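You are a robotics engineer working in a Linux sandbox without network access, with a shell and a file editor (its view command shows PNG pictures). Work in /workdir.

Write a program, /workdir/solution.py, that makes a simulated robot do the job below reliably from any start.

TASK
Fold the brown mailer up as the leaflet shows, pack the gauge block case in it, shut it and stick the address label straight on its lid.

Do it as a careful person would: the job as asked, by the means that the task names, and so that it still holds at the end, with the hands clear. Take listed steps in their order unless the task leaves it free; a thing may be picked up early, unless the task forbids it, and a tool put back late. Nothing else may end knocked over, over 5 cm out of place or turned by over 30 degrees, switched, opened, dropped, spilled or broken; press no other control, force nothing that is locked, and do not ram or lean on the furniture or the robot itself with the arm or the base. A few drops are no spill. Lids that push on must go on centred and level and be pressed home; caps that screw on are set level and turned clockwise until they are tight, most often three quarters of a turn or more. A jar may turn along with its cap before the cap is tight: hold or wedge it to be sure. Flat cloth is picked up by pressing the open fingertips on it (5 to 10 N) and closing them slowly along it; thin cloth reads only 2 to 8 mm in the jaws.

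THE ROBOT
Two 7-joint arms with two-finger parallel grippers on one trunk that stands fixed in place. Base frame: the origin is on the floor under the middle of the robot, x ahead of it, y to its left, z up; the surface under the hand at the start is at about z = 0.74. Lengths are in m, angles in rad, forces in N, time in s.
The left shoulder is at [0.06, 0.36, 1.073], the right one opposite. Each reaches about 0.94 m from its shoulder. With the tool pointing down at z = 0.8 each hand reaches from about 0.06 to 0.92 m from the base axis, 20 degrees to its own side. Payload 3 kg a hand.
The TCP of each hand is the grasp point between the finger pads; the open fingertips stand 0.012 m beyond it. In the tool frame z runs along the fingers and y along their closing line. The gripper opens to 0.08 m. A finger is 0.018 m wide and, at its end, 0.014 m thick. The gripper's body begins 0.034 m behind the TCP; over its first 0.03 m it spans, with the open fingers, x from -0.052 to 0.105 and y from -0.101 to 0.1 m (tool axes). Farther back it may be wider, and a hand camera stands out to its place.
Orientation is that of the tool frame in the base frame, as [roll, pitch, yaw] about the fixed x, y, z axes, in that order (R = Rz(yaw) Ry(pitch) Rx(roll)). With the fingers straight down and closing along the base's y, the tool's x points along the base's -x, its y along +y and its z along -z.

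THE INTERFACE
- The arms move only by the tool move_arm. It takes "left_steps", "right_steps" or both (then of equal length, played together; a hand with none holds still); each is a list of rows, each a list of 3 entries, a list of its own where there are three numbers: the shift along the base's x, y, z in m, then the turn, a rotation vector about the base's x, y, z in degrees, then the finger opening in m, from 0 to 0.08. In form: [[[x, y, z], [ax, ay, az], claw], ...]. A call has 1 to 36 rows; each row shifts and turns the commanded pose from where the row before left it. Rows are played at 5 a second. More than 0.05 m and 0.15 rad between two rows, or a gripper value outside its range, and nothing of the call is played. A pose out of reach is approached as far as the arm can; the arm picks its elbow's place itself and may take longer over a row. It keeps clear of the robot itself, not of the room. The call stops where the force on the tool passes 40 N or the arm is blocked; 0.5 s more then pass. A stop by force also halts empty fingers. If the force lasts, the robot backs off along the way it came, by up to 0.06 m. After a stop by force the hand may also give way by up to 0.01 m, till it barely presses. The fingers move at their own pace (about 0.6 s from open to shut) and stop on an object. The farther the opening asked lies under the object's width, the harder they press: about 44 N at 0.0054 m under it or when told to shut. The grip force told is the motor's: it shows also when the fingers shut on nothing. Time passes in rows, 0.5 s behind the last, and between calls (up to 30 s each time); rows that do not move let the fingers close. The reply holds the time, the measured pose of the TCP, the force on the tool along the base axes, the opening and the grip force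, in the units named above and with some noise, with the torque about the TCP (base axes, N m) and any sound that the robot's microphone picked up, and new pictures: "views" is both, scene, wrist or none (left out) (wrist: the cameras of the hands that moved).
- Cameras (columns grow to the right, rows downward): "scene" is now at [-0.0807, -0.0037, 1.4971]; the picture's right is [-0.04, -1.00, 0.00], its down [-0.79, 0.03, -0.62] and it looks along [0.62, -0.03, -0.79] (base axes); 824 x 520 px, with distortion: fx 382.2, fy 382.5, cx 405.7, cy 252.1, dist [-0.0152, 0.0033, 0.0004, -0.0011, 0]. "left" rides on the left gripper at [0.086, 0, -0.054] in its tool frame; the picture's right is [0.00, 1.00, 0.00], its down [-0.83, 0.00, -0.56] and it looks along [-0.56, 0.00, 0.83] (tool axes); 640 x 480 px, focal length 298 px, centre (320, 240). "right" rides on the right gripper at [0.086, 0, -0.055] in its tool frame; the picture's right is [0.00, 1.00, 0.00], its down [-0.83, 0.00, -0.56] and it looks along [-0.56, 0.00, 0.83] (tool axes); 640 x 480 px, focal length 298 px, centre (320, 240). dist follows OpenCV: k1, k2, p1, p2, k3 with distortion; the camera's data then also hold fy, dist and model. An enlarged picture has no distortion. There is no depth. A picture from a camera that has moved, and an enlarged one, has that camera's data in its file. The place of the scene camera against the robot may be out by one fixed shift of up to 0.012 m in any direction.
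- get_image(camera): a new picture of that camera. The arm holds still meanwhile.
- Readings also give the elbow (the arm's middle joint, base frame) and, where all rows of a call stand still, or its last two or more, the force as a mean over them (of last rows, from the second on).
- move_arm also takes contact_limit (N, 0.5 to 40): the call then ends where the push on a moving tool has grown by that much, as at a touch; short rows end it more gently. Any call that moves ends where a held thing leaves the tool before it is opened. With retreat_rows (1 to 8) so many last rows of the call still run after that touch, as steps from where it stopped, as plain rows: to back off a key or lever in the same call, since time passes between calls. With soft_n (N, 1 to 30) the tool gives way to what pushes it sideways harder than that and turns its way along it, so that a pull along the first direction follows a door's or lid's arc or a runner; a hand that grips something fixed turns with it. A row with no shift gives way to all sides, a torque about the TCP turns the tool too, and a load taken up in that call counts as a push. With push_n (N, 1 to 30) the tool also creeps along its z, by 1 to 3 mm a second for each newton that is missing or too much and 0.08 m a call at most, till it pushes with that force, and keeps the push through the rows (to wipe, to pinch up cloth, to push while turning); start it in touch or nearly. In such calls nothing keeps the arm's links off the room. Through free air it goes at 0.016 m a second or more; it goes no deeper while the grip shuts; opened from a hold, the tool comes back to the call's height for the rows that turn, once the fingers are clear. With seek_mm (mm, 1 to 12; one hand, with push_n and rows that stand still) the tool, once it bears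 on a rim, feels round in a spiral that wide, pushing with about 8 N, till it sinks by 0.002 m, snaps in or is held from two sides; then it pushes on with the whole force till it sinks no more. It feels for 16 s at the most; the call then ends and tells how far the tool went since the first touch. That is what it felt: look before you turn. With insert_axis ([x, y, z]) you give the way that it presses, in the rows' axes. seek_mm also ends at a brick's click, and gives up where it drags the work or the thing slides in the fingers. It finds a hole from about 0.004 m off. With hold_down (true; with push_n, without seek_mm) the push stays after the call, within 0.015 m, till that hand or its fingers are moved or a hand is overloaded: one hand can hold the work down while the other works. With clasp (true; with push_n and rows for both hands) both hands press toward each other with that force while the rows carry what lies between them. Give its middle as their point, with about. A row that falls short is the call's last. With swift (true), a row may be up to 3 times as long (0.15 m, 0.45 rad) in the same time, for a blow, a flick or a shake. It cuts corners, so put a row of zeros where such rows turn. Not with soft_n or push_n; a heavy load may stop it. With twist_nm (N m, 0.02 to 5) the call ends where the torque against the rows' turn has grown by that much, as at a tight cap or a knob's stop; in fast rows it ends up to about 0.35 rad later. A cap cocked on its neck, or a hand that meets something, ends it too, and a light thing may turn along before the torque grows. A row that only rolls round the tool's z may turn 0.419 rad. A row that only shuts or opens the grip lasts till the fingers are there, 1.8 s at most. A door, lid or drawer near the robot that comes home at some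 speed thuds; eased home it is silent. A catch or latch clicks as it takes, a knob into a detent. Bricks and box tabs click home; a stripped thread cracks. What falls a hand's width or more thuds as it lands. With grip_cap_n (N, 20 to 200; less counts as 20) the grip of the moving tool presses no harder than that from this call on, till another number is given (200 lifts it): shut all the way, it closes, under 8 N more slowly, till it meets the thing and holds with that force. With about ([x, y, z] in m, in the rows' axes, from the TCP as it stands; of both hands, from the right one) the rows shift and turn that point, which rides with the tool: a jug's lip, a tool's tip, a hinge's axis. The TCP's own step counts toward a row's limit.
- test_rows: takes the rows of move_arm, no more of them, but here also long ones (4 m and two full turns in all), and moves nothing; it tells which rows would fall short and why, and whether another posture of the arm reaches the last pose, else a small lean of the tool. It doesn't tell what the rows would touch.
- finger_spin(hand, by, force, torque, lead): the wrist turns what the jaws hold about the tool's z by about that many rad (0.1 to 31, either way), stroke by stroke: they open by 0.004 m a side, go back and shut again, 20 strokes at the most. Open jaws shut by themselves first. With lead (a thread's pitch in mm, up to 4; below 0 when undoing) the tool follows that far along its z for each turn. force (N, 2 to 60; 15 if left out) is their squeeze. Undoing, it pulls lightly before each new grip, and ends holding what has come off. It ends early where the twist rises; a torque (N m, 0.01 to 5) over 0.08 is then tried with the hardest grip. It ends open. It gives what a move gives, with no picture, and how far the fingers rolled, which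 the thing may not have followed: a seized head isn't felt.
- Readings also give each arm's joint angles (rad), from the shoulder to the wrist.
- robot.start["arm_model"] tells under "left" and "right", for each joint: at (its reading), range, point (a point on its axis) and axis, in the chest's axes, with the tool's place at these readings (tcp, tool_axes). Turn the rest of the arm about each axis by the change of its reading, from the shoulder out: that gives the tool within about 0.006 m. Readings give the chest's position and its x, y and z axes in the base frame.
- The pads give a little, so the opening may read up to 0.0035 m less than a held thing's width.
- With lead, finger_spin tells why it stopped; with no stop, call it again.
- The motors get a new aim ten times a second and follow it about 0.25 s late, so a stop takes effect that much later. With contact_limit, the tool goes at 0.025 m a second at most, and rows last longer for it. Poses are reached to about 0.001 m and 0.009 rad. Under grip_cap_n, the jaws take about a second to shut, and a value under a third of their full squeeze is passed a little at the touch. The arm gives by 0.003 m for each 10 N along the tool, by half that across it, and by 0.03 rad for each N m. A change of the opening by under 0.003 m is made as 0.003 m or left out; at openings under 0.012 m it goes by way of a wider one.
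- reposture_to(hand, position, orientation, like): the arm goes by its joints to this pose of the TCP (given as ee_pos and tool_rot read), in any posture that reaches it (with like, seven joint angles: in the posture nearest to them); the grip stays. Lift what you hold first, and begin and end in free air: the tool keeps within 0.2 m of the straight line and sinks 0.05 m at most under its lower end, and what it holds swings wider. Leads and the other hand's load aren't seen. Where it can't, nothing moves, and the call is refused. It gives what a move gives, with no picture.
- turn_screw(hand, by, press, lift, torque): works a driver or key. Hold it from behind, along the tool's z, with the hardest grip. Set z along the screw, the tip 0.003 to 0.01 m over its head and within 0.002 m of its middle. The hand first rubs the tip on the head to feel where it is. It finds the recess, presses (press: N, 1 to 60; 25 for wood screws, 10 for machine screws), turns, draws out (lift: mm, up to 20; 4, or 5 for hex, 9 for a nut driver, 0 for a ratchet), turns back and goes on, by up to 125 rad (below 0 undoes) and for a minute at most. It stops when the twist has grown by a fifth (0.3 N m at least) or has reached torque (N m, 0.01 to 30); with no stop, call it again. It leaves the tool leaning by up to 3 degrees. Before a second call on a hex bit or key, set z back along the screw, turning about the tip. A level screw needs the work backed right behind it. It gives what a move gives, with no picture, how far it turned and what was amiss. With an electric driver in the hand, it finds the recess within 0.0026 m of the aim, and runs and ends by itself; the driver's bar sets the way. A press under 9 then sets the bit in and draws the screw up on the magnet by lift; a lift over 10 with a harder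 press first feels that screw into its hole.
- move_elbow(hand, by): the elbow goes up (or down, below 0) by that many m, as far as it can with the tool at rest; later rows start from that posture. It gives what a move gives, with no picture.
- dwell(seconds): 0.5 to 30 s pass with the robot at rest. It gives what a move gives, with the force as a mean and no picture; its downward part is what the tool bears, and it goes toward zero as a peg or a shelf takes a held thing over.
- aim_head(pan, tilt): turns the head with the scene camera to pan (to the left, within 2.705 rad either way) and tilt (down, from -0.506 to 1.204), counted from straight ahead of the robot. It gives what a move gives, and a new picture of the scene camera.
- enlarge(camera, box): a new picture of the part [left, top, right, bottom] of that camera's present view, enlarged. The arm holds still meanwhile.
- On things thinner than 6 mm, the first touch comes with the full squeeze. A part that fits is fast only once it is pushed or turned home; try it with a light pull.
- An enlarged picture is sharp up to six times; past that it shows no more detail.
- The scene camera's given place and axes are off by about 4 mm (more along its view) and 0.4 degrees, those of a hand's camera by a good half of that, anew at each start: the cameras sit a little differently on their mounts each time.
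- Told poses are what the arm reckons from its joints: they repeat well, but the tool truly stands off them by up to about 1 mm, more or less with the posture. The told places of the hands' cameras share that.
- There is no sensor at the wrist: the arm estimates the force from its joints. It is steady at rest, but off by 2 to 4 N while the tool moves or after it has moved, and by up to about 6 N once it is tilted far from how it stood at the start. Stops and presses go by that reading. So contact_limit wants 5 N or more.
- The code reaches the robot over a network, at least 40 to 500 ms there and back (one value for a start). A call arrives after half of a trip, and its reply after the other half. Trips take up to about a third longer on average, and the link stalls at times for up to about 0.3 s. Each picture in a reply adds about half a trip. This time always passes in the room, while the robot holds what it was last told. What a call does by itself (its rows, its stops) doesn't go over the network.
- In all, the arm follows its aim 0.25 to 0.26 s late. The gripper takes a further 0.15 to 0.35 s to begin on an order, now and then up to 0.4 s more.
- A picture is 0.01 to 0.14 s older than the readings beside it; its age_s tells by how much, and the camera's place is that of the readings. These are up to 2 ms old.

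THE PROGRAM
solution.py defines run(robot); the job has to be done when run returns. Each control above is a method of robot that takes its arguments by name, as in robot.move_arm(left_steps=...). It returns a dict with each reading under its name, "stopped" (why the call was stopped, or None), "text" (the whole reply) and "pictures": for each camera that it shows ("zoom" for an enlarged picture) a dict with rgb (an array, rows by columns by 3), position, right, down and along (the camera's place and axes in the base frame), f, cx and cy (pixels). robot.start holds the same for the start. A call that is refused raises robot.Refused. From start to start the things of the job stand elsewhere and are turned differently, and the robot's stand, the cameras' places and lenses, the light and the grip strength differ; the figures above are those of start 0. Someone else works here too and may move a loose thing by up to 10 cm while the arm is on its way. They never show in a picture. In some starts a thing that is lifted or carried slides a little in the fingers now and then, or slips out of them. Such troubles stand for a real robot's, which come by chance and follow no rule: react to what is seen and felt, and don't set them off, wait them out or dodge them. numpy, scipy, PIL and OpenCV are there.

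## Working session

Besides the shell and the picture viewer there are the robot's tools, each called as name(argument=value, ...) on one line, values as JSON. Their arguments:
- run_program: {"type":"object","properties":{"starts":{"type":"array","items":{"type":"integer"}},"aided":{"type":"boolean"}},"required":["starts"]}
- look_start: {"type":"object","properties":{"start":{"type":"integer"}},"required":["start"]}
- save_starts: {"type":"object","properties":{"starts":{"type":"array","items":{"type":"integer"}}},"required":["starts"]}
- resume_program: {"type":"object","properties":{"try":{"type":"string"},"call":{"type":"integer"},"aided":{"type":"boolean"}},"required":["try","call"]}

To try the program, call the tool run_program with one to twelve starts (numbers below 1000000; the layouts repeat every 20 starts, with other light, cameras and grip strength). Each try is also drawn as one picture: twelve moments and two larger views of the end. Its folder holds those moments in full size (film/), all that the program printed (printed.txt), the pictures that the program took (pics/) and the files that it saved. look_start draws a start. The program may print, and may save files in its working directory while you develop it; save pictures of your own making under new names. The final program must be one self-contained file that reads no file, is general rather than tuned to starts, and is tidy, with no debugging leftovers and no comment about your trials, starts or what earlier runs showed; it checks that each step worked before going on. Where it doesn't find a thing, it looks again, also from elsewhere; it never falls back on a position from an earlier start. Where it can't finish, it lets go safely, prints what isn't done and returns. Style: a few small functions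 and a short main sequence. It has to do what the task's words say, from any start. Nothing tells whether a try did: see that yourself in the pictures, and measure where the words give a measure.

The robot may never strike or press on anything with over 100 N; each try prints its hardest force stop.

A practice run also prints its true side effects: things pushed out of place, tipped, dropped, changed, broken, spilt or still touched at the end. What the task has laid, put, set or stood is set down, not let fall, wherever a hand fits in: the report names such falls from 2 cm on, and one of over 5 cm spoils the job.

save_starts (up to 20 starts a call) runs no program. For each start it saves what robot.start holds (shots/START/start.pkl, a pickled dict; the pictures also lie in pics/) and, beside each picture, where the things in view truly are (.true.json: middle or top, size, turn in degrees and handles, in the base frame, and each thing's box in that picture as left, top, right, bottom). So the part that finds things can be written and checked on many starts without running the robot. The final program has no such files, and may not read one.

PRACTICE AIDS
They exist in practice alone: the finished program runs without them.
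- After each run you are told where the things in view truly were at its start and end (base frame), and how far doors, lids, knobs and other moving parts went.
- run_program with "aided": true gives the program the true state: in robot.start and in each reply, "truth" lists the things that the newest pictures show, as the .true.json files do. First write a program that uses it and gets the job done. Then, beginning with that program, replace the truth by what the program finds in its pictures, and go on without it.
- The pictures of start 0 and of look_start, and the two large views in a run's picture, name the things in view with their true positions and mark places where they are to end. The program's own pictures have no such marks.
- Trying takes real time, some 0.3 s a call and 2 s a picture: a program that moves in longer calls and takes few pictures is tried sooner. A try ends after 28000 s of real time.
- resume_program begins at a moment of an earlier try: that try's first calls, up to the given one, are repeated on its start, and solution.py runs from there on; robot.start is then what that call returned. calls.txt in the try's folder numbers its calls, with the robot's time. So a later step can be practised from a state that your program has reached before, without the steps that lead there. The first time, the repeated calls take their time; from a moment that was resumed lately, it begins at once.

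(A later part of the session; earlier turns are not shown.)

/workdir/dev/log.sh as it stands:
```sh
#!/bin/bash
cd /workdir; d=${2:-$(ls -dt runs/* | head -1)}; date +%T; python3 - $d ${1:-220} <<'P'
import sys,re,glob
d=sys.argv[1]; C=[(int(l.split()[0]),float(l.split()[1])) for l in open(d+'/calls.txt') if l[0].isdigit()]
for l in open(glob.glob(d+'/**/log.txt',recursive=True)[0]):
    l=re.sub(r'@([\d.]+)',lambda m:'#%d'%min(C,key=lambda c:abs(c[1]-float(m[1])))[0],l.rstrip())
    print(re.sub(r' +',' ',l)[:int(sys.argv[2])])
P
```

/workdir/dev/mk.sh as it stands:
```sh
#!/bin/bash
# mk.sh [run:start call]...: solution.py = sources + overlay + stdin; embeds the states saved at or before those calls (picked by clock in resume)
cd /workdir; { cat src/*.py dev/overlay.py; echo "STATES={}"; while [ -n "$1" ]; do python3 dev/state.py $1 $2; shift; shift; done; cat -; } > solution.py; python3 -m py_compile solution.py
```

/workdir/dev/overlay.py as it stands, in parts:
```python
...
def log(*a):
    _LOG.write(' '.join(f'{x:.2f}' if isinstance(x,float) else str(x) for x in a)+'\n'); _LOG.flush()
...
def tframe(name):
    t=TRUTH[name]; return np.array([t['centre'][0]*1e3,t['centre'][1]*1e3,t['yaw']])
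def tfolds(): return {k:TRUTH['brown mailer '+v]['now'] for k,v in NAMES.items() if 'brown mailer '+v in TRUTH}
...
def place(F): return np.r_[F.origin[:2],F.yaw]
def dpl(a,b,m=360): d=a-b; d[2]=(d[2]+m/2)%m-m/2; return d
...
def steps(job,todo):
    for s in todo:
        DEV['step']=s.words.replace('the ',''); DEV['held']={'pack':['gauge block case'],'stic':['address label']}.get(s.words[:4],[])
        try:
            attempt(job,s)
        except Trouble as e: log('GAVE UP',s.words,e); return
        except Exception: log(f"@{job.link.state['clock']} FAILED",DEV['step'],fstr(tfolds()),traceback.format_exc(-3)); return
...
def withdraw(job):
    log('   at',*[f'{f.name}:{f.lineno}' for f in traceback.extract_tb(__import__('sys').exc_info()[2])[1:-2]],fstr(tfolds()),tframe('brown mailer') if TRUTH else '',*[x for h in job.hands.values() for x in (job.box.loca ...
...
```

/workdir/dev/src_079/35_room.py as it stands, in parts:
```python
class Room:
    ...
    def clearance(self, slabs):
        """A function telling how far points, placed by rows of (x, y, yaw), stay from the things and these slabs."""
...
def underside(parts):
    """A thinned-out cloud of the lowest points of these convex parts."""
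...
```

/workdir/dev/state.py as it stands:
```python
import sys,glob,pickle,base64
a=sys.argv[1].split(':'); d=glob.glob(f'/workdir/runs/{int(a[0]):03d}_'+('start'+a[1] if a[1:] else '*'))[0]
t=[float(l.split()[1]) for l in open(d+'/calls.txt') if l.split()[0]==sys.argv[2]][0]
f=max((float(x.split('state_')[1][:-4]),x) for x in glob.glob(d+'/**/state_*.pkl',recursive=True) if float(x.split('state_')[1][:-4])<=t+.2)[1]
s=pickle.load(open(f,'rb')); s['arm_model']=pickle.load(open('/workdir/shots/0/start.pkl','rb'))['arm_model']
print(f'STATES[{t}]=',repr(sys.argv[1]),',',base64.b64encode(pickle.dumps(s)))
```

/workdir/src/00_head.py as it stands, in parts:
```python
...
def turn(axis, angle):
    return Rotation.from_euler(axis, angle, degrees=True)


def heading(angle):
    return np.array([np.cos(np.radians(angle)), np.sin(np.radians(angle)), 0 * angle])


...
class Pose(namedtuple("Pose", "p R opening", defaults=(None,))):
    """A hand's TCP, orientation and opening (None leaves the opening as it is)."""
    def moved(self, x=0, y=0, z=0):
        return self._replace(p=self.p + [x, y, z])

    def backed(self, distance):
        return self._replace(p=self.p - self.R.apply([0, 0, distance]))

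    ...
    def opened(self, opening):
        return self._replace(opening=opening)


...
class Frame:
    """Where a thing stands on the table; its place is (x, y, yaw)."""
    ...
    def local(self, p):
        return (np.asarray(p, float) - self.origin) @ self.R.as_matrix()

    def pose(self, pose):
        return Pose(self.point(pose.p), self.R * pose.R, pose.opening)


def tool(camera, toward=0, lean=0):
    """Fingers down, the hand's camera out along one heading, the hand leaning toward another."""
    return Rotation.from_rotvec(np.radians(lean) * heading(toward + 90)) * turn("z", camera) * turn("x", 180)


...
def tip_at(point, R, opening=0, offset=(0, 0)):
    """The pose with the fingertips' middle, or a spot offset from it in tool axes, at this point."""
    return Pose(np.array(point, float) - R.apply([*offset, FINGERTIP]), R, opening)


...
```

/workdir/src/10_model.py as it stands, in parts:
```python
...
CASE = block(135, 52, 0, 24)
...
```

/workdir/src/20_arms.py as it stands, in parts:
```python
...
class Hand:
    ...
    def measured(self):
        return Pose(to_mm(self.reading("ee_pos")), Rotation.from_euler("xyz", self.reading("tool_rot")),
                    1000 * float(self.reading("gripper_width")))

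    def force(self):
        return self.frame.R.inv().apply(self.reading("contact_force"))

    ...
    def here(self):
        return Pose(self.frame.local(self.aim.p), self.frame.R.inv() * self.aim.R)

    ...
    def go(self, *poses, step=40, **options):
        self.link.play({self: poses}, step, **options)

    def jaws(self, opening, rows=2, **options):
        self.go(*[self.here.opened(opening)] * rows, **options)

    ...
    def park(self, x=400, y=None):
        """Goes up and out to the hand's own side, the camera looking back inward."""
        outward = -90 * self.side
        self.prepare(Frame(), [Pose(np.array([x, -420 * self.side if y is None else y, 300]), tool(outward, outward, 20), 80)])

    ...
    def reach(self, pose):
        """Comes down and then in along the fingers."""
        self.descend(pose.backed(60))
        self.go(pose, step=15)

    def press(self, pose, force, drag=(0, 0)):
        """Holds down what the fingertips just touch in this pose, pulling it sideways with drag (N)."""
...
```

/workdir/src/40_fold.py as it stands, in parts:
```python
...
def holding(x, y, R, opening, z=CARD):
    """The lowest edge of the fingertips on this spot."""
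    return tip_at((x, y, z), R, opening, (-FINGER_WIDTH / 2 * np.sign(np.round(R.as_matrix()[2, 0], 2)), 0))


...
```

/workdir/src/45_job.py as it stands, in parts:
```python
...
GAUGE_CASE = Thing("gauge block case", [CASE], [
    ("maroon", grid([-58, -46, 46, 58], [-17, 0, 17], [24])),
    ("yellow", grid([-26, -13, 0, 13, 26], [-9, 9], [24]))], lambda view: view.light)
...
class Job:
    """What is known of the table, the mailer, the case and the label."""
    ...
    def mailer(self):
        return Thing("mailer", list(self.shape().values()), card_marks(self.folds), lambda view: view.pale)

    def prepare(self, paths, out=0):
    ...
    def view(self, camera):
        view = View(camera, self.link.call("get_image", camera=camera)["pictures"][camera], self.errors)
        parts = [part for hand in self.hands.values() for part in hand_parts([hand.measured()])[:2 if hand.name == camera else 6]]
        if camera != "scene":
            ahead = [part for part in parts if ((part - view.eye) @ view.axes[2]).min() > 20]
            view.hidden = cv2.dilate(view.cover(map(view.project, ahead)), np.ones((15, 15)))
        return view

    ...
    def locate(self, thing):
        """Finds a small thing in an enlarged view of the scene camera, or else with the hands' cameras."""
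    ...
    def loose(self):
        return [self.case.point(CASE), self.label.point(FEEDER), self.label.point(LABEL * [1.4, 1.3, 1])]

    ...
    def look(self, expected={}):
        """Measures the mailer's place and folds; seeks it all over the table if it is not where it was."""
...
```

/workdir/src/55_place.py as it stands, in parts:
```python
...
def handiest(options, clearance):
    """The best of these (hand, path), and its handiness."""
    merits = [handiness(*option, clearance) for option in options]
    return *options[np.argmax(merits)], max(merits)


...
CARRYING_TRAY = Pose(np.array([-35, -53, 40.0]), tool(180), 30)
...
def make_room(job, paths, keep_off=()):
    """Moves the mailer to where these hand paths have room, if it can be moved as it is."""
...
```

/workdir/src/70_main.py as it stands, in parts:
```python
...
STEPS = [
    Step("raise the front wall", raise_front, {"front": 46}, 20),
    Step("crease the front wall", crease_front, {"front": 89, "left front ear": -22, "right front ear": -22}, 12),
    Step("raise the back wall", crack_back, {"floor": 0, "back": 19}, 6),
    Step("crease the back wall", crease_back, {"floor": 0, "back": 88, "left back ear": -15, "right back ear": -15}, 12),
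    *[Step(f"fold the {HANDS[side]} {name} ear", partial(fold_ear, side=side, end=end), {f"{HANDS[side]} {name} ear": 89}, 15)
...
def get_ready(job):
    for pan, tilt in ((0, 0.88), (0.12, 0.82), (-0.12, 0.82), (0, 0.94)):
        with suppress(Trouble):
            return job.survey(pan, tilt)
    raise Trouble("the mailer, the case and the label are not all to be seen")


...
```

```bash
cd /workdir; dev/mk.sh <<'E'
def run(robot):
    job=Job(robot); get_ready(job); L,R=job.hands.values(); DEV['held']=['gauge block case','address label']
    try:
        DEV['step']='case'; cl=job.room.clearance(job.loose()[1:]+list(map(job.box.point,job.mailer().slabs)))
        c0=job.case.place.copy(); opts=[c0+np.r_[45*heading(a)[:2],t] for a in range(0,360,30) for t in(-20,20)]
        c1=max(opts,key=lambda c:min(cl(underside([CASE]),c),cl(underside([CASE]),(c+c0)/2)+10)); d=c1-c0
        on=lambda c,cam:Frame(*c).pose(tip_at((0,0,24),tool(cam),80))
        h,path,m=handiest([(R,[on(c0,cam),on(c1,cam)]) for cam in(90,270)],job.room.clearance([])); cam=90 if (path[0].R*on(c0,90).R.inv()).magnitude()<1 else 270
        R.prepare(Frame(),path); log('merit',float(m),d)
        for F,mode in((8,'n'),(14,'n'),(22,'n'),(14,'p')):
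            job.view('right'); c=tframe('gauge block case'); c[2]=c0[2]+dpl(c,c0,180)[2]; goal=c1 if np.abs(c-c0).sum()<np.abs(c-c1).sum() else c0
            R.press(on(c,cam),F); z=R.here.p[2]-on(c,cam).p[2]
            try: R.go(on(goal,cam).moved(z=z),step=5,**({'push_n':F} if mode=='n' else {}))
            except Trouble as e: log('T',e)
            f=R.force(); R.aim=R.measured().opened(80); R.go(R.here.moved(z=40),step=10); job.view('right')
            log('drag',F,mode,'want',goal-c,'got',dpl(tframe('gauge block case'),c,180),f)
        withdraw(job); job.case=job.locate(GAUGE_CASE)
    except Exception: log(traceback.format_exc(-2)); withdraw(job)
    job.look(); steps(job,STEPS[:2]); DEV['step']='pinch'; out={}
    try:
        make_room(job,[(L,[CARRYING_TRAY.backed(60),CARRYING_TRAY])]); R.park(); home=job.box.place.copy()
        L.prepare(Frame(),[job.box.pose(CARRYING_TRAY)])
        for k in range(40):
            v=('ctl','steps','cap','aligned')[k%4]; job.box=Frame(*tframe('brown mailer')); goal=Frame(*home+np.array([0,8,4])*(-1)**k); a=tfolds()['front']
            mis=0 if v=='aligned' else (3,5,-4,7,4)[k//4%5]; st=turn('x',90-a-mis)
            g=Pose(CARRYING_TRAY.p+[0,-40*heading(a)[0],0],st*CARRYING_TRAY.R,30)
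            L.reach(job.box.pose(g))
            if v=='steps':
                for w in(9.3,6.2,3.1): L.jaws(w,1)
                L.jaws(0)
            else: L.jaws(0,2,**({'grip_cap_n':20} if v=='cap' else {}))
            w=L.measured().opening
            L.go(*[F.pose(g.moved(z=6).opened(0)) for F in (job.box,goal,goal)],step=4); L.go(L.here.moved(z=-5.5),step=2)
            off=lambda:goal.local(np.r_[tframe('brown mailer')[:2],0])[1]; o=off()
            L.jaws(30,2,grip_cap_n=200); stuck=abs(off()-o)>7
            out.setdefault(v,[]).append(f'{w:.1f}'+f'!{mis}'*int(stuck))
            if stuck:
                L.jaws(12,3,yielding=True); job.box=Frame(*tframe('brown mailer')); hold=holding(55,88,tool(0,0,27),80); R.prepare(job.box,[hold],40); R.press(hold,15)
                L.jaws(30,3,yielding=True); L.go(L.here.backed(40),step=5,yielding=True); R.park()
            L.go(L.here.backed(50).opened(30),step=15,yielding=True)
    except Exception: log(traceback.format_exc(-2))
    for k,v in out.items(): log('OUT',k,*v,'front',tfolds()['front'])
E
```

```text
(no output)
```

run_program(starts=[1,3,8,13,17,36], aided=true)

```text
start 1: the program ran to its end; ended at 722 s after 477 calls; force stops 1, the hardest at 40 N; side effects: none; picture: runs/084_start1/film.png
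truly, at the start (base frame, m): brown mailer middle [0.543, -0.071, 0.741], turned -87.0 degrees; gauge block case middle [0.679, -0.288, 0.752], turned -70.0 degrees; brown mailer inside top [0.547, -0.071, 0.743], turned -87.0 degrees; address label middle [0.659, 0.144, 0.815], turned -92.0 degrees; label feeder middle [0.702, 0.142, 0.777], turned -92.0 degrees; brown mailer left inner wall middle [0.533, 0.097, 0.741], turned to 0.0 degrees (shut 90.0, open 0.0); brown mailer left back ear middle [0.612, 0.041, 0.741], turned to 0.0 degrees (shut 90.0, open 0.0); brown mailer left wall top middle [0.534, 0.07, 0.741], turned to 0.0 degrees (shut 90.0, open 0.0); square plug gauge middle [0.524, -0.457, 0.786], turned -90.0 degrees; brown mailer left lid wing middle [0.691, 0.033, 0.741], turned to 0.0 degrees (shut 90.0, open 0.0); brown mailer left outer wall middle [0.536, 0.042, 0.741], turned to -0.0 degrees (shut 90.0, open 0.0); brown mailer right inner wall middle [0.553, -0.239, 0.741], turned to 0.0 degrees (shut 90.0, open 0.0); small round plug gauge middle [0.58, -0.457, 0.786], turned -90.0 degrees; brown mailer right wall top middle [0.551, -0.212, 0.741], turned to 0.0 degrees (shut 90.0, open 0.0); brown mailer right front ear middle [0.474, -0.183, 0.741], turned to -0.0 degrees (shut 90.0, open 0.0); brown mailer right outer wall middle [0.55, -0.184, 0.741], turned to -0.0 degrees (shut 90.0, open 0.0)
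truly, at the end (base frame, m): brown mailer middle [0.523, -0.078, 0.742], turned -91.0 degrees; gauge block case middle [0.72, -0.311, 0.752], turned -89.0 degrees; brown mailer inside top [0.527, -0.078, 0.743], turned -91.0 degrees; address label middle [0.659, 0.144, 0.815], turned -92.0 degrees; brown mailer front wall middle [0.469, -0.077, 0.766], turned to 86.6 degrees (shut 90.0, open 0.0); brown mailer left front ear middle [0.465, 0.03, 0.765], turned to -18.1 degrees (shut 90.0, open 0.0); brown mailer left outer wall middle [0.525, 0.035, 0.742], turned to 0.1 degrees (shut 90.0, open 0.0); brown mailer left wall top middle [0.526, 0.063, 0.742], turned to -0.0 degrees (shut 90.0, open 0.0); brown mailer right front ear middle [0.46, -0.183, 0.765], turned to -18.1 degrees (shut 90.0, open 0.0); brown mailer back wall middle [0.6, -0.08, 0.741], turned to 0.3 degrees (shut 90.0, open 0.0); brown mailer left inner wall middle [0.527, 0.09, 0.742], turned to -0.0 degrees (shut 90.0, open 0.0); brown mailer left back ear middle [0.601, 0.028, 0.742], turned to 0.2 degrees (shut 90.0, open 0.0); brown mailer right outer wall middle [0.521, -0.191, 0.742], turned to 0.0 degrees (shut 90.0, open 0.0); brown mailer right wall top middle [0.52, -0.219, 0.742], turned to -0.0 degrees (shut 90.0, open 0.0); brown mailer right back ear middle [0.596, -0.187, 0.742], turned to 0.1 degrees (shut 90.0, open 0.0); brown mailer right inner wall middle [0.52, -0.246, 0.742], turned to -0.0 degrees (shut 90.0, open 0.0)
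truly, parts that move: brown mailer left inner wall turns from 90 (shut) to 0 (open) degrees: 0 at the start, 0 to 0 on the way, -0 at the end; brown mailer left back ear turns from 90 (shut) to 0 (open) degrees: 0 at the start, 0 to 0.3 on the way, 0.2 at the end; brown mailer left wall top turns from 90 (shut) to 0 (open) degrees: 0 at the start, 0 to 0 on the way, -0 at the end; brown mailer left lid wing turns from 90 (shut) to 0 (open) degrees: 0 at the start, 0 to 0 on the way, 0 at the end; brown mailer left outer wall turns from 90 (shut) to 0 (open) degrees: -0 at the start, -0 to 0.3 on the way, 0.1 at the end; brown mailer right inner wall turns from 90 (shut) to 0 (open) degrees: 0 at the start, 0 to 0 on the way, -0 at the end; brown mailer right wall top turns from 90 (shut) to 0 (open) degrees: 0 at the start, 0 to 0 on the way, -0 at the end; brown mailer right front ear turns from 90 (shut) to 0 (open) degrees: -0 at the start, -39.7 to -0 on the way, -18.1 at the end

start 3: the program ran to its end; ended at 765 s after 499 calls; force stops 1, the hardest at 40 N; side effects: none; picture: runs/084_start3/film.png
truly, at the start (base frame, m): brown mailer middle [0.439, 0.055, 0.741], turned -91.0 degrees; gauge block case middle [0.638, -0.16, 0.752], turned 154.0 degrees; brown mailer inside top [0.443, 0.054, 0.743], turned -91.0 degrees; address label middle [0.587, 0.318, 0.815], turned -95.0 degrees; label feeder middle [0.629, 0.314, 0.777], turned -95.0 degrees; brown mailer left inner wall middle [0.442, 0.223, 0.741], turned to 0.0 degrees (shut 90.0, open 0.0); brown mailer left back ear middle [0.516, 0.161, 0.741], turned to 0.0 degrees (shut 90.0, open 0.0); brown mailer left wall top middle [0.441, 0.195, 0.741], turned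 to 0.0 degrees (shut 90.0, open 0.0); brown mailer left outer wall middle [0.441, 0.168, 0.741], turned to -0.0 degrees (shut 90.0, open 0.0); brown mailer left lid wing middle [0.594, 0.146, 0.741], turned to 0.0 degrees (shut 90.0, open 0.0); triangle plug gauge middle [0.536, -0.357, 0.786], turned -90.0 degrees; small round plug gauge middle [0.48, -0.357, 0.786], turned -90.0 degrees; large round plug gauge middle [0.592, -0.357, 0.786], turned -90.0 degrees; brown mailer right inner wall middle [0.435, -0.114, 0.741], turned to 0.0 degrees (shut 90.0, open 0.0); square plug gauge middle [0.424, -0.357, 0.786], turned -90.0 degrees; brown mailer right back ear middle [0.512, -0.054, 0.741], turned to 0.0 degrees (shut 90.0, open 0.0)
truly, at the end (base frame, m): brown mailer middle [0.435, 0.046, 0.742], turned -95.0 degrees; gauge block case middle [0.641, -0.163, 0.752], turned 153.0 degrees; brown mailer inside top [0.439, 0.046, 0.743], turned -95.0 degrees; address label middle [0.587, 0.318, 0.815], turned -95.0 degrees; brown mailer front wall middle [0.381, 0.051, 0.766], turned to 86.2 degrees (shut 90.0, open 0.0); brown mailer left front ear middle [0.384, 0.158, 0.765], turned to -15.7 degrees (shut 90.0, open 0.0); brown mailer left outer wall middle [0.445, 0.159, 0.742], turned to 0.1 degrees (shut 90.0, open 0.0); brown mailer left wall top middle [0.447, 0.187, 0.742], turned to 0.0 degrees (shut 90.0, open 0.0); brown mailer right front ear middle [0.366, -0.055, 0.765], turned to -15.7 degrees (shut 90.0, open 0.0); brown mailer back wall middle [0.512, 0.04, 0.741], turned to 0.4 degrees (shut 90.0, open 0.0); brown mailer left inner wall middle [0.449, 0.214, 0.742], turned to 0.0 degrees (shut 90.0, open 0.0); brown mailer left back ear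 middle [0.519, 0.147, 0.742], turned to 0.3 degrees (shut 90.0, open 0.0); brown mailer right outer wall middle [0.425, -0.066, 0.742], turned to 0.0 degrees (shut 90.0, open 0.0); brown mailer right wall top middle [0.423, -0.094, 0.742], turned to 0.0 degrees (shut 90.0, open 0.0); brown mailer right back ear middle [0.501, -0.067, 0.742], turned to 0.3 degrees (shut 90.0, open 0.0); brown mailer right inner wall middle [0.42, -0.121, 0.742], turned to -0.0 degrees (shut 90.0, open 0.0)
truly, parts that move: brown mailer left inner wall turns from 90 (shut) to 0 (open) degrees: 0 at the start, 0 to 0 on the way, 0 at the end; brown mailer left back ear turns from 90 (shut) to 0 (open) degrees: 0 at the start, 0 to 0.3 on the way, 0.3 at the end; brown mailer left wall top turns from 90 (shut) to 0 (open) degrees: 0 at the start, 0 to 0 on the way, 0 at the end; brown mailer left outer wall turns from 90 (shut) to 0 (open) degrees: -0 at the start, -0 to 0.3 on the way, 0.1 at the end; brown mailer left lid wing turns from 90 (shut) to 0 (open) degrees: 0 at the start, 0 to 0 on the way, 0 at the end; brown mailer right inner wall turns from 90 (shut) to 0 (open) degrees: 0 at the start, 0 to 0 on the way, -0 at the end; brown mailer right back ear turns from 90 (shut) to 0 (open) degrees: 0 at the start, 0 to 0.4 on the way, 0.3 at the end; brown mailer right wall top turns from 90 (shut) to 0 (open) degrees: 0 at the start, 0 to 0 on the way, 0 at the end

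start 8: the program ran to its end; ended at 687 s after 480 calls; force stops 1, the hardest at 40 N; side effects: none; picture: runs/084_start8/film.png
truly, at the start (base frame, m): brown mailer middle [0.374, -0.068, 0.741], turned -80.0 degrees; gauge block case middle [0.532, -0.291, 0.752], turned -147.0 degrees; brown mailer inside top [0.378, -0.068, 0.743], turned -80.0 degrees; address label middle [0.497, 0.179, 0.815], turned -92.0 degrees; label feeder middle [0.54, 0.178, 0.777], turned -92.0 degrees; mailer leaflet middle [0.81, -0.011, 0.873], turned -90.0 degrees; large round plug gauge middle [0.542, -0.457, 0.786], turned -90.0 degrees; brown mailer left lid wing middle [0.51, 0.05, 0.741], turned to 0.0 degrees (shut 90.0, open 0.0); brown mailer tuck flap middle [0.595, -0.031, 0.741], turned to -0.0 degrees (shut 90.0, open 0.0); triangle plug gauge middle [0.486, -0.457, 0.786], turned -90.0 degrees; brown mailer lid middle [0.524, -0.043, 0.741], turned to -0.0 degrees (shut 90.0, open 0.0); small round plug gauge middle [0.43, -0.457, 0.786], turned -90.0 degrees; brown mailer left back ear middle [0.431, 0.05, 0.741], turned to 0.0 degrees (shut 90.0, open 0.0); gauge holder middle [0.458, -0.457, 0.748], turned -90.0 degrees; square plug gauge middle [0.374, -0.457, 0.786], turned -90.0 degrees; brown mailer back wall middle [0.45, -0.056, 0.741], turned to -0.0 degrees (shut 90.0, open 0.0)
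truly, at the end (base frame, m): brown mailer middle [0.37, -0.079, 0.742], turned -85.0 degrees; gauge block case middle [0.576, -0.293, 0.752], turned -127.0 degrees; brown mailer inside top [0.374, -0.078, 0.743], turned -85.0 degrees; address label middle [0.497, 0.179, 0.815], turned -92.0 degrees; brown mailer front wall middle [0.315, -0.084, 0.766], turned to 84.5 degrees (shut 90.0, open 0.0); brown mailer left front ear middle [0.301, 0.022, 0.764], turned to -12.5 degrees (shut 90.0, open 0.0); brown mailer left outer wall middle [0.359, 0.034, 0.742], turned to 0.3 degrees (shut 90.0, open 0.0); brown mailer left wall top middle [0.357, 0.062, 0.742], turned to -0.0 degrees (shut 90.0, open 0.0); brown mailer right front ear middle [0.32, -0.191, 0.764], turned to -12.5 degrees (shut 90.0, open 0.0); brown mailer back wall middle [0.446, -0.072, 0.741], turned to 0.2 degrees (shut 90.0, open 0.0); brown mailer left inner wall middle [0.354, 0.089, 0.742], turned to -0.0 degrees (shut 90.0, open 0.0); brown mailer left back ear middle [0.435, 0.035, 0.742], turned to 0.4 degrees (shut 90.0, open 0.0); brown mailer right outer wall middle [0.38, -0.191, 0.742], turned to 0.0 degrees (shut 90.0, open 0.0); brown mailer right wall top middle [0.382, -0.219, 0.742], turned to -0.0 degrees (shut 90.0, open 0.0); brown mailer right back ear middle [0.455, -0.179, 0.742], turned to 0.1 degrees (shut 90.0, open 0.0); brown mailer right inner wall middle [0.385, -0.246, 0.742], turned to -0.0 degrees (shut 90.0, open 0.0)
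truly, parts that move: brown mailer left lid wing turns from 90 (shut) to 0 (open) degrees: 0 at the start, 0 to 0.1 on the way, 0.1 at the end; brown mailer tuck flap turns from 90 (shut) to 0 (open) degrees: -0 at the start, -0 to -0 on the way, 0 at the end; brown mailer lid turns from 90 (shut) to 0 (open) degrees: -0 at the start, -0 to 0.8 on the way, 0.5 at the end; brown mailer left back ear turns from 90 (shut) to 0 (open) degrees: 0 at the start, 0 to 0.4 on the way, 0.4 at the end; brown mailer back wall turns from 90 (shut) to 0 (open) degrees: -0 at the start, -0.4 to 0.8 on the way, 0.2 at the end; brown mailer right lid wing turns from 90 (shut) to 0 (open) degrees: 0 at the start, 0 to 0.1 on the way, 0.1 at the end; brown mailer right inner wall turns from 90 (shut) to 0 (open) degrees: 0 at the start, 0 to 0 on the way, -0 at the end; brown mailer right back ear turns from 90 (shut) to 0 (open) degrees: 0 at the start, 0 to 0.2 on the way, 0.1 at the end

start 13: the program ran to its end; ended at 731 s after 457 calls; force stops 1, the hardest at 40 N; side effects: none; picture: runs/084_start13/film.png
truly, at the start (base frame, m): brown mailer middle [0.394, 0.046, 0.741], turned -91.0 degrees; gauge block case middle [0.594, -0.193, 0.752], turned -79.0 degrees; brown mailer inside top [0.398, 0.046, 0.743], turned -91.0 degrees; address label middle [0.494, 0.316, 0.815], turned -90.0 degrees; label feeder middle [0.537, 0.316, 0.777], turned -90.0 degrees; large round plug gauge middle [0.542, -0.307, 0.786], turned -90.0 degrees; triangle plug gauge middle [0.486, -0.307, 0.786], turned -90.0 degrees; brown mailer left inner wall middle [0.398, 0.214, 0.741], turned to 0.0 degrees (shut 90.0, open 0.0); small round plug gauge middle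 [0.43, -0.307, 0.786], turned -90.0 degrees; brown mailer left back ear middle [0.472, 0.152, 0.741], turned to 0.0 degrees (shut 90.0, open 0.0); brown mailer left wall top middle [0.397, 0.187, 0.741], turned to 0.0 degrees (shut 90.0, open 0.0); brown mailer left outer wall middle [0.397, 0.159, 0.741], turned to -0.0 degrees (shut 90.0, open 0.0); brown mailer left lid wing middle [0.55, 0.137, 0.741], turned to 0.0 degrees (shut 90.0, open 0.0); gauge holder middle [0.458, -0.307, 0.748], turned -90.0 degrees; square plug gauge middle [0.374, -0.307, 0.786], turned -90.0 degrees; brown mailer right lid wing middle [0.545, -0.052, 0.741], turned to 0.0 degrees (shut 90.0, open 0.0)
truly, at the end (base frame, m): brown mailer middle [0.395, 0.039, 0.742], turned -96.0 degrees; gauge block case middle [0.599, -0.194, 0.752], turned -79.0 degrees; brown mailer inside top [0.399, 0.038, 0.743], turned -96.0 degrees; address label middle [0.494, 0.316, 0.815], turned -90.0 degrees; brown mailer front wall middle [0.341, 0.044, 0.766], turned to 87.2 degrees (shut 90.0, open 0.0); brown mailer left front ear middle [0.345, 0.151, 0.765], turned to -19.6 degrees (shut 90.0, open 0.0); brown mailer left outer wall middle [0.407, 0.151, 0.742], turned to 0.1 degrees (shut 90.0, open 0.0); brown mailer left wall top middle [0.41, 0.179, 0.742], turned to -0.0 degrees (shut 90.0, open 0.0); brown mailer right front ear middle [0.323, -0.06, 0.765], turned to -19.7 degrees (shut 90.0, open 0.0); brown mailer back wall middle [0.471, 0.03, 0.741], turned to 0.4 degrees (shut 90.0, open 0.0); brown mailer left inner wall middle [0.412, 0.206, 0.742], turned to -0.0 degrees (shut 90.0, open 0.0); brown mailer left back ear middle [0.481, 0.138, 0.742], turned to 0.1 degrees (shut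 90.0, open 0.0); brown mailer right outer wall middle [0.383, -0.074, 0.742], turned to 0.0 degrees (shut 90.0, open 0.0); brown mailer right wall top middle [0.38, -0.101, 0.742], turned to -0.0 degrees (shut 90.0, open 0.0); brown mailer right back ear middle [0.458, -0.076, 0.742], turned to 0.1 degrees (shut 90.0, open 0.0); brown mailer right inner wall middle [0.377, -0.129, 0.742], turned to -0.0 degrees (shut 90.0, open 0.0)
truly, parts that move: brown mailer left inner wall turns from 90 (shut) to 0 (open) degrees: 0 at the start, 0 to 0 on the way, -0 at the end; brown mailer left back ear turns from 90 (shut) to 0 (open) degrees: 0 at the start, 0 to 0.1 on the way, 0.1 at the end; brown mailer left wall top turns from 90 (shut) to 0 (open) degrees: 0 at the start, 0 to 0 on the way, -0 at the end; brown mailer left outer wall turns from 90 (shut) to 0 (open) degrees: -0 at the start, -0 to 0.1 on the way, 0.1 at the end; brown mailer left lid wing turns from 90 (shut) to 0 (open) degrees: 0 at the start, 0 to 0 on the way, 0 at the end; brown mailer right lid wing turns from 90 (shut) to 0 (open) degrees: 0 at the start, 0 to 0.1 on the way, 0.1 at the end; brown mailer right back ear turns from 90 (shut) to 0 (open) degrees: 0 at the start, 0 to 0.1 on the way, 0.1 at the end; brown mailer right inner wall turns from 90 (shut) to 0 (open) degrees: 0 at the start, 0 to 0 on the way, -0 at the end

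start 17: the program ran to its end; ended at 766 s after 445 calls; force stops 1, the hardest at 40 N; side effects: none; picture: runs/084_start17/film.png
truly, at the start (base frame, m): brown mailer middle [0.42, -0.059, 0.741], turned -81.0 degrees; gauge block case middle [0.599, -0.235, 0.752], turned 111.0 degrees; brown mailer inside top [0.424, -0.058, 0.743], turned -81.0 degrees; address label middle [0.492, 0.256, 0.815], turned -119.0 degrees; triangle plug gauge middle [0.536, -0.407, 0.786], turned -90.0 degrees; small round plug gauge middle [0.48, -0.407, 0.786], turned -90.0 degrees; large round plug gauge middle [0.592, -0.407, 0.786], turned -90.0 degrees; square plug gauge middle [0.424, -0.407, 0.786], turned -90.0 degrees; label feeder middle [0.53, 0.235, 0.777], turned -119.0 degrees; brown mailer right inner wall middle [0.445, -0.225, 0.741], turned to 0.0 degrees (shut 90.0, open 0.0); brown mailer right wall top middle [0.441, -0.198, 0.741], turned to 0.0 degrees (shut 90.0, open 0.0); gauge holder middle [0.508, -0.407, 0.748], turned -90.0 degrees; brown mailer right back ear middle [0.511, -0.154, 0.741], turned to 0.0 degrees (shut 90.0, open 0.0); brown mailer right outer wall middle [0.437, -0.171, 0.741], turned to -0.0 degrees (shut 90.0, open 0.0); brown mailer right lid wing middle [0.586, -0.129, 0.741], turned to 0.0 degrees (shut 90.0, open 0.0); brown mailer right front ear middle [0.361, -0.177, 0.741], turned to -0.0 degrees (shut 90.0, open 0.0)
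truly, at the end (base frame, m): brown mailer middle [0.418, -0.066, 0.742], turned -86.0 degrees; gauge block case middle [0.602, -0.244, 0.752], turned 111.0 degrees; brown mailer inside top [0.422, -0.065, 0.743], turned -86.0 degrees; address label middle [0.492, 0.256, 0.815], turned -119.0 degrees; brown mailer front wall middle [0.364, -0.07, 0.766], turned to 86.3 degrees (shut 90.0, open 0.0); brown mailer left front ear middle [0.35, 0.036, 0.765], turned to -15.8 degrees (shut 90.0, open 0.0); brown mailer left outer wall middle [0.409, 0.047, 0.742], turned to 0.0 degrees (shut 90.0, open 0.0); brown mailer left wall top middle [0.407, 0.075, 0.742], turned to -0.0 degrees (shut 90.0, open 0.0); brown mailer right front ear middle [0.366, -0.177, 0.765], turned to -15.8 degrees (shut 90.0, open 0.0); brown mailer back wall middle [0.495, -0.06, 0.742], turned to 0.3 degrees (shut 90.0, open 0.0); brown mailer left inner wall middle [0.405, 0.102, 0.742], turned to -0.0 degrees (shut 90.0, open 0.0); brown mailer left back ear middle [0.485, 0.047, 0.742], turned to 0.2 degrees (shut 90.0, open 0.0); brown mailer right outer wall middle [0.426, -0.178, 0.742], turned to 0.0 degrees (shut 90.0, open 0.0); brown mailer right wall top middle [0.428, -0.206, 0.742], turned to 0.0 degrees (shut 90.0, open 0.0); brown mailer right back ear middle [0.501, -0.167, 0.742], turned to 0.3 degrees (shut 90.0, open 0.0); brown mailer lid middle [0.57, -0.054, 0.742], turned to 0.7 degrees (shut 90.0, open 0.0)
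truly, parts that move: brown mailer right inner wall turns from 90 (shut) to 0 (open) degrees: 0 at the start, 0 to 0 on the way, 0 at the end; brown mailer right wall top turns from 90 (shut) to 0 (open) degrees: 0 at the start, 0 to 0 on the way, 0 at the end; brown mailer right back ear turns from 90 (shut) to 0 (open) degrees: 0 at the start, 0 to 0.4 on the way, 0.3 at the end; brown mailer right outer wall turns from 90 (shut) to 0 (open) degrees: -0 at the start, -0 to 0.5 on the way, 0 at the end; brown mailer right lid wing turns from 90 (shut) to 0 (open) degrees: 0 at the start, 0 to 0.1 on the way, 0.1 at the end; brown mailer right front ear turns from 90 (shut) to 0 (open) degrees: -0 at the start, -34.5 to -0 on the way, -15.8 at the end; brown mailer front wall turns from 90 (shut) to 0 (open) degrees: 0 at the start, 0 to 148.2 on the way, 86.3 at the end; brown mailer back wall turns from 90 (shut) to 0 (open) degrees: -0 at the start, -0.3 to 1.4 on the way, 0.3 at the end

start 36: the program ran to its end; ended at 797 s after 482 calls; force stops 1, the hardest at 40 N; side effects: none; picture: runs/084_start36/film.png
truly, at the start (base frame, m): brown mailer middle [0.436, 0.104, 0.741], turned -100.0 degrees; gauge block case middle [0.6, -0.144, 0.752], turned 31.0 degrees; brown mailer inside top [0.439, 0.103, 0.743], turned -100.0 degrees; address label middle [0.577, 0.335, 0.815], turned -95.0 degrees; label feeder middle [0.62, 0.331, 0.777], turned -95.0 degrees; triangle plug gauge middle [0.536, -0.307, 0.786], turned -90.0 degrees; large round plug gauge middle [0.592, -0.307, 0.786], turned -90.0 degrees; small round plug gauge middle [0.48, -0.307, 0.786], turned -90.0 degrees; brown mailer left inner wall middle [0.466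, 0.269, 0.741], turned to 0.0 degrees (shut 90.0, open 0.0); brown mailer left wall top middle [0.461, 0.242, 0.741], turned to 0.0 degrees (shut 90.0, open 0.0); square plug gauge middle [0.424, -0.307, 0.786], turned -90.0 degrees; brown mailer right lid wing middle [0.569, -0.017, 0.741], turned to 0.0 degrees (shut 90.0, open 0.0); brown mailer left back ear middle [0.53, 0.196, 0.741], turned to 0.0 degrees (shut 90.0, open 0.0); brown mailer right back ear middle [0.49, -0.016, 0.741], turned to 0.0 degrees (shut 90.0, open 0.0); brown mailer left outer wall middle [0.456, 0.215, 0.741], turned to -0.0 degrees (shut 90.0, open 0.0); gauge holder middle [0.508, -0.307, 0.748], turned -90.0 degrees
truly, at the end (base frame, m): brown mailer middle [0.458, 0.053, 0.742], turned -97.0 degrees; gauge block case middle [0.646, -0.143, 0.752], turned 11.0 degrees; brown mailer inside top [0.462, 0.053, 0.743], turned -97.0 degrees; address label middle [0.577, 0.335, 0.815], turned -95.0 degrees; brown mailer front wall middle [0.405, 0.06, 0.766], turned to 87.8 degrees (shut 90.0, open 0.0); brown mailer left front ear middle [0.411, 0.166, 0.765], turned to -19.1 degrees (shut 90.0, open 0.0); brown mailer left outer wall middle [0.472, 0.165, 0.742], turned to 0.2 degrees (shut 90.0, open 0.0); brown mailer left wall top middle [0.475, 0.193, 0.742], turned to 0.0 degrees (shut 90.0, open 0.0); brown mailer right front ear middle [0.385, -0.045, 0.765], turned to -19.2 degrees (shut 90.0, open 0.0); brown mailer back wall middle [0.535, 0.044, 0.742], turned to 0.2 degrees (shut 90.0, open 0.0); brown mailer left inner wall middle [0.478, 0.22, 0.742], turned to -0.0 degrees (shut 90.0, open 0.0); brown mailer left back ear middle [0.546, 0.151, 0.742], turned to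 0.3 degrees (shut 90.0, open 0.0); brown mailer right outer wall middle [0.445, -0.059, 0.742], turned to -0.0 degrees (shut 90.0, open 0.0); brown mailer right wall top middle [0.441, -0.087, 0.742], turned to 0.0 degrees (shut 90.0, open 0.0); brown mailer right back ear middle [0.521, -0.063, 0.742], turned to 0.3 degrees (shut 90.0, open 0.0); brown mailer lid middle [0.61, 0.035, 0.742], turned to 0.6 degrees (shut 90.0, open 0.0)
truly, parts that move: brown mailer left inner wall turns from 90 (shut) to 0 (open) degrees: 0 at the start, 0 to 0 on the way, -0 at the end; brown mailer left wall top turns from 90 (shut) to 0 (open) degrees: 0 at the start, 0 to 0.1 on the way, 0 at the end; brown mailer right lid wing turns from 90 (shut) to 0 (open) degrees: 0 at the start, 0 to 0.1 on the way, 0.1 at the end; brown mailer left back ear turns from 90 (shut) to 0 (open) degrees: 0 at the start, 0 to 0.4 on the way, 0.3 at the end; brown mailer right back ear turns from 90 (shut) to 0 (open) degrees: 0 at the start, 0 to 0.4 on the way, 0.3 at the end; brown mailer left outer wall turns from 90 (shut) to 0 (open) degrees: -0 at the start, -0 to 0.3 on the way, 0.2 at the end; brown mailer left front ear turns from 90 (shut) to 0 (open) degrees: -0 at the start, -40.9 to -0 on the way, -19.1 at the end; brown mailer right inner wall turns from 90 (shut) to 0 (open) degrees: 0 at the start, 0 to 0 on the way, 0 at the end
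```

```bash
cd /workdir; for s in 1 3 8 13 17 36; do echo == $s; dev/log.sh 330 runs/084_start$s | grep -v "^calib\|^located\|raise front\|crease front" | tail -n +2; done
```

```text
== 1
merit 1.00 [ 39. -22.5 -20. ]
drag 8 n want [ 41.1 -24.7 -19.8] got [ 41. -23. -19.] [-1.2 1.6 8.1]
#53 >> stopped in row 2 (right hand): force at 40 N
Traceback (most recent call last):
 File "solution.py", line 313, in go
 self.link.play({self: poses}, step, **options)
 ~~~~~~~~~~~~~~^^^^^^^^^^^^^^^^^^^^^^^^^^^^^^^^
 File "solution.py", line 265, in play
 raise Trouble(reply["stopped"])
<run_path>.Trouble: stopped in row 2 (right hand): the force on the tool passed its limit at 40 N (the readings are from after the stop); the commanded pose is now the measured one

 at press:399 descend:390 [543. -71. -87.] [-499.5 -113.4 299.9] [0. 1.9 0.5] [249.4 161.4 36.5] [1.1 0.4 0. ]
#70 case: moved err [-0.2 -0.6 0.4] F 8
OUT ctl 2.7 2.7 2.7 2.7 2.7 2.7 2.7 2.7 2.7 2.7 front 86.60
OUT steps 2.7 2.7 2.7 2.7 2.7 2.7 2.7 2.7 2.7 2.7 front 86.60
OUT cap 2.7 2.9 2.7 2.7 2.9 2.7 2.9 2.7 2.7 2.9 front 86.60
OUT aligned 2.7 2.7!0 2.7 2.7 2.7 2.7 2.7 2.7 2.7 2.7 front 86.60
== 3
merit 1.00 [ 0. -45. 20.]
drag 8 n want [ 1.3 -48.1 18.9] got [ 0. -42. 18.] [-2.9 2.7 9.1]
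drag 14 n want [ 1.3 38.9 -19.1] got [ 4. 39. -19.] [-0.3 -4.3 15.4]
#59 >> stopped in row 2 (right hand): force at 40 N
Traceback (most recent call last):
 File "solution.py", line 313, in go
 self.link.play({self: poses}, step, **options)
 ~~~~~~~~~~~~~~^^^^^^^^^^^^^^^^^^^^^^^^^^^^^^^^
 File "solution.py", line 265, in play
 raise Trouble(reply["stopped"])
<run_path>.Trouble: stopped in row 2 (right hand): the force on the tool passed its limit at 40 N (the readings are from after the stop); the commanded pose is now the measured one

 at press:399 descend:390 [439. 55. -91.] [-364.7 -45.4 299.9] [ 0.7 -0.3 1.7] [213.7 206.2 36.8] [-0.3 0.3 -0.6]
#76 case: moved err [-0.5 -0.5 -0.1] F 18
OUT ctl 2.5!3 2.5!5 2.7 2.7 2.7 2.7 2.7 2.7 2.5 2.7 front 86.20
OUT steps 2.5!3 2.7 2.7 2.7 2.7 2.7 2.7 2.7 2.7 2.7 front 86.20
OUT cap 2.9 2.7 2.9 2.9 2.9 2.9 2.9 2.9 2.9 2.9 front 86.20
OUT aligned 2.5 2.5!0 2.7 2.7 2.7 2.7 2.7 2.5 2.7 2.7 front 86.20
== 8
merit 1.00 [45. 0. 20.]
drag 8 n want [45.5 -2.9 20.1] got [46. -3. 20.] [-4.4 -0.7 7.9]
drag 14 n want [-45.5 0.1 -19.9] got [-45. 2. -20.] [ 1.4 -0.5 13.1]
drag 22 n want [44.5 -1.9 20.1] got [43. -1. 20.] [-4.4 -0.6 20.1]
#68 >> stopped in row 2 (right hand): force at 40 N
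Traceback (most recent call last):
 File "solution.py", line 313, in go
 self.link.play({self: poses}, step, **options)
 ~~~~~~~~~~~~~~^^^^^^^^^^^^^^^^^^^^^^^^^^^^^^^^
 File "solution.py", line 265, in play
 raise Trouble(reply["stopped"])
<run_path>.Trouble: stopped in row 2 (right hand): the force on the tool passed its limit at 40 N (the readings are from after the stop); the commanded pose is now the measured one

 at press:399 descend:390 [374. -68. -80.] [-478.1 107.6 300. ] [ 0.8 0.2 -0.7] [255. 163.1 36.5] [-1.6 0.6 1.7]
#85 case: moved err [-1. -1.1 -0.4] F 32
OUT ctl 2.8 2.8 2.8 2.8 2.8 2.8 2.8 2.8 2.4 2.8 front 84.50
OUT steps 2.8 2.8 2.8 2.8 2.8 2.8 2.8 2.8 2.8 2.8 front 84.50
OUT cap 2.4 2.8 2.8 2.8 2.8 2.8 2.8 2.8 2.8 2.4 front 84.50
OUT aligned 2.4 2.8 2.8 2.8 2.8 2.8 2.8 2.4 2.8 2.4 front 84.50
== 13
merit 1.00 [45. 0. 20.]
drag 8 n want [47.2 -1.2 20.4] got [47. -1. 20.] [-1.9 0.2 7.3]
drag 14 n want [-44.8 -0.2 -19.6] got [-42. 0. -20.] [ 2.9 -2. 15.7]
#60 >> stopped in row 2 (right hand): force at 40 N
Traceback (most recent call last):
 File "solution.py", line 313, in go
 self.link.play({self: poses}, step, **options)
 ~~~~~~~~~~~~~~^^^^^^^^^^^^^^^^^^^^^^^^^^^^^^^^
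 File "solution.py", line 265, in play
 raise Trouble(reply["stopped"])
<run_path>.Trouble: stopped in row 2 (right hand): the force on the tool passed its limit at 40 N (the readings are from after the stop); the commanded pose is now the measured one

 at press:399 descend:390 [394. 46. -91.] [-373.6 -3.8 299.8] [ 0.2 1.6 -1.6] [234.4 208.7 36.9] [ 0.4 -0.7 1. ]
#77 case: moved err [ 0.2 0.8 -0.5] F 16
OUT ctl 2.7 2.7 2.7 2.7 2.7 2.7 2.7 2.7 2.7 2.7 front 87.20
OUT steps 2.7 2.7 2.7 3.4 2.7 2.7 2.7 2.7 2.7 2.7 front 87.20
OUT cap 2.7 2.7 2.7 2.7 2.7!4 2.7 2.7 2.7 2.7 2.7 front 87.20
OUT aligned 2.7 2.7 2.7 2.7 2.7 2.7 2.7 2.7 2.7 2.7 front 87.20
== 17
merit 1.00 [ 22.5 -39. -20. ]
drag 8 n want [ 25.4 -38.7 -20.5] got [ 25. -35. -20.] [-1.9 3.6 8.1]
drag 14 n want [-22.1 35.3 19.5] got [-21. 35. 20.] [ 3.3 -2.1 13.9]
#60 >> stopped in row 2 (right hand): force at 40 N
Traceback (most recent call last):
 File "solution.py", line 313, in go
 self.link.play({self: poses}, step, **options)
 ~~~~~~~~~~~~~~^^^^^^^^^^^^^^^^^^^^^^^^^^^^^^^^
 File "solution.py", line 265, in play
 raise Trouble(reply["stopped"])
<run_path>.Trouble: stopped in row 2 (right hand): the force on the tool passed its limit at 40 N (the readings are from after the stop); the commanded pose is now the measured one

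 at press:399 descend:390 [420. -59. -81.] [-475.5 52.1 300.2] [ 0.8 -1.1 -0.1] [201.2 152.3 36.2] [1.5 1.1 2.5]
#77 case: moved err [-0.1 1.1 -0.3] F 19
#149 MOVED gauge block case [0.603, -0.235, 0.752] 110.00 -> [0.602, -0.241, 0.752] 111.00 0 [0.3611, -0.0348, 0.7859] [0.4009, -0.4194, 1.0404]
OUT ctl 2.6 2.6 2.6 2.6 2.6 2.6 2.6 2.6 2.6 2.6 front 86.30
OUT steps 2.6 2.6 2.6 2.6 2.6 2.6 2.6 2.6 2.6 2.6 front 86.30
OUT cap 2.9 2.9 2.9 2.9 2.9 2.9 2.9 2.9 2.9 2.9 front 86.30
OUT aligned 2.6 2.6 2.6 2.6 2.6 2.6 2.6 2.6 2.6 2.6 front 86.30
== 36
merit 1.00 [ 45. 0. -20.]
drag 8 n want [ 46.3 -0.5 -19.8] got [ 45. 1. -19.] [-2.7 1. 9.5]
drag 14 n want [-43.7 -1.5 19.2] got [-37. 3. 16.] [ 4.2 3.1 12.2]
drag 22 n want [ 38.3 -4.5 -16.8] got [ 39. -2. -16.] [-4.7 2.3 24.2]
#71 >> stopped in row 2 (right hand): force at 40 N
Traceback (most recent call last):
 File "solution.py", line 313, in go
 self.link.play({self: poses}, step, **options)
 ~~~~~~~~~~~~~~^^^^^^^^^^^^^^^^^^^^^^^^^^^^^^^^
 File "solution.py", line 265, in play
 raise Trouble(reply["stopped"])
<run_path>.Trouble: stopped in row 2 (right hand): the force on the tool passed its limit at 40 N (the readings are from after the stop); the commanded pose is now the measured one

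 at press:399 descend:390 [ 436. 104. -100.] [-304.1 -91.7 300.2] [-2.4 0.7 0.1] [206. 252.9 35.6] [ 0.4 0.5 -0.5]
#88 case: moved err [-1. 0.7 -0.5] F 32
OUT ctl 2.8 2.8 2.8 2.8 2.8 2.8 2.8 2.8 2.5 2.5 front 87.80
OUT steps 2.8 2.8 2.8 2.8 2.8 2.8 2.8 2.8 2.5 2.5 front 87.80
OUT cap 2.8 2.8 2.8 2.8 2.8 2.8 2.8 2.8 2.8 2.8 front 87.80
OUT aligned 2.8 2.8 2.8 2.8 2.8 2.8 2.8 2.5 2.5 2.5 front 87.80
```

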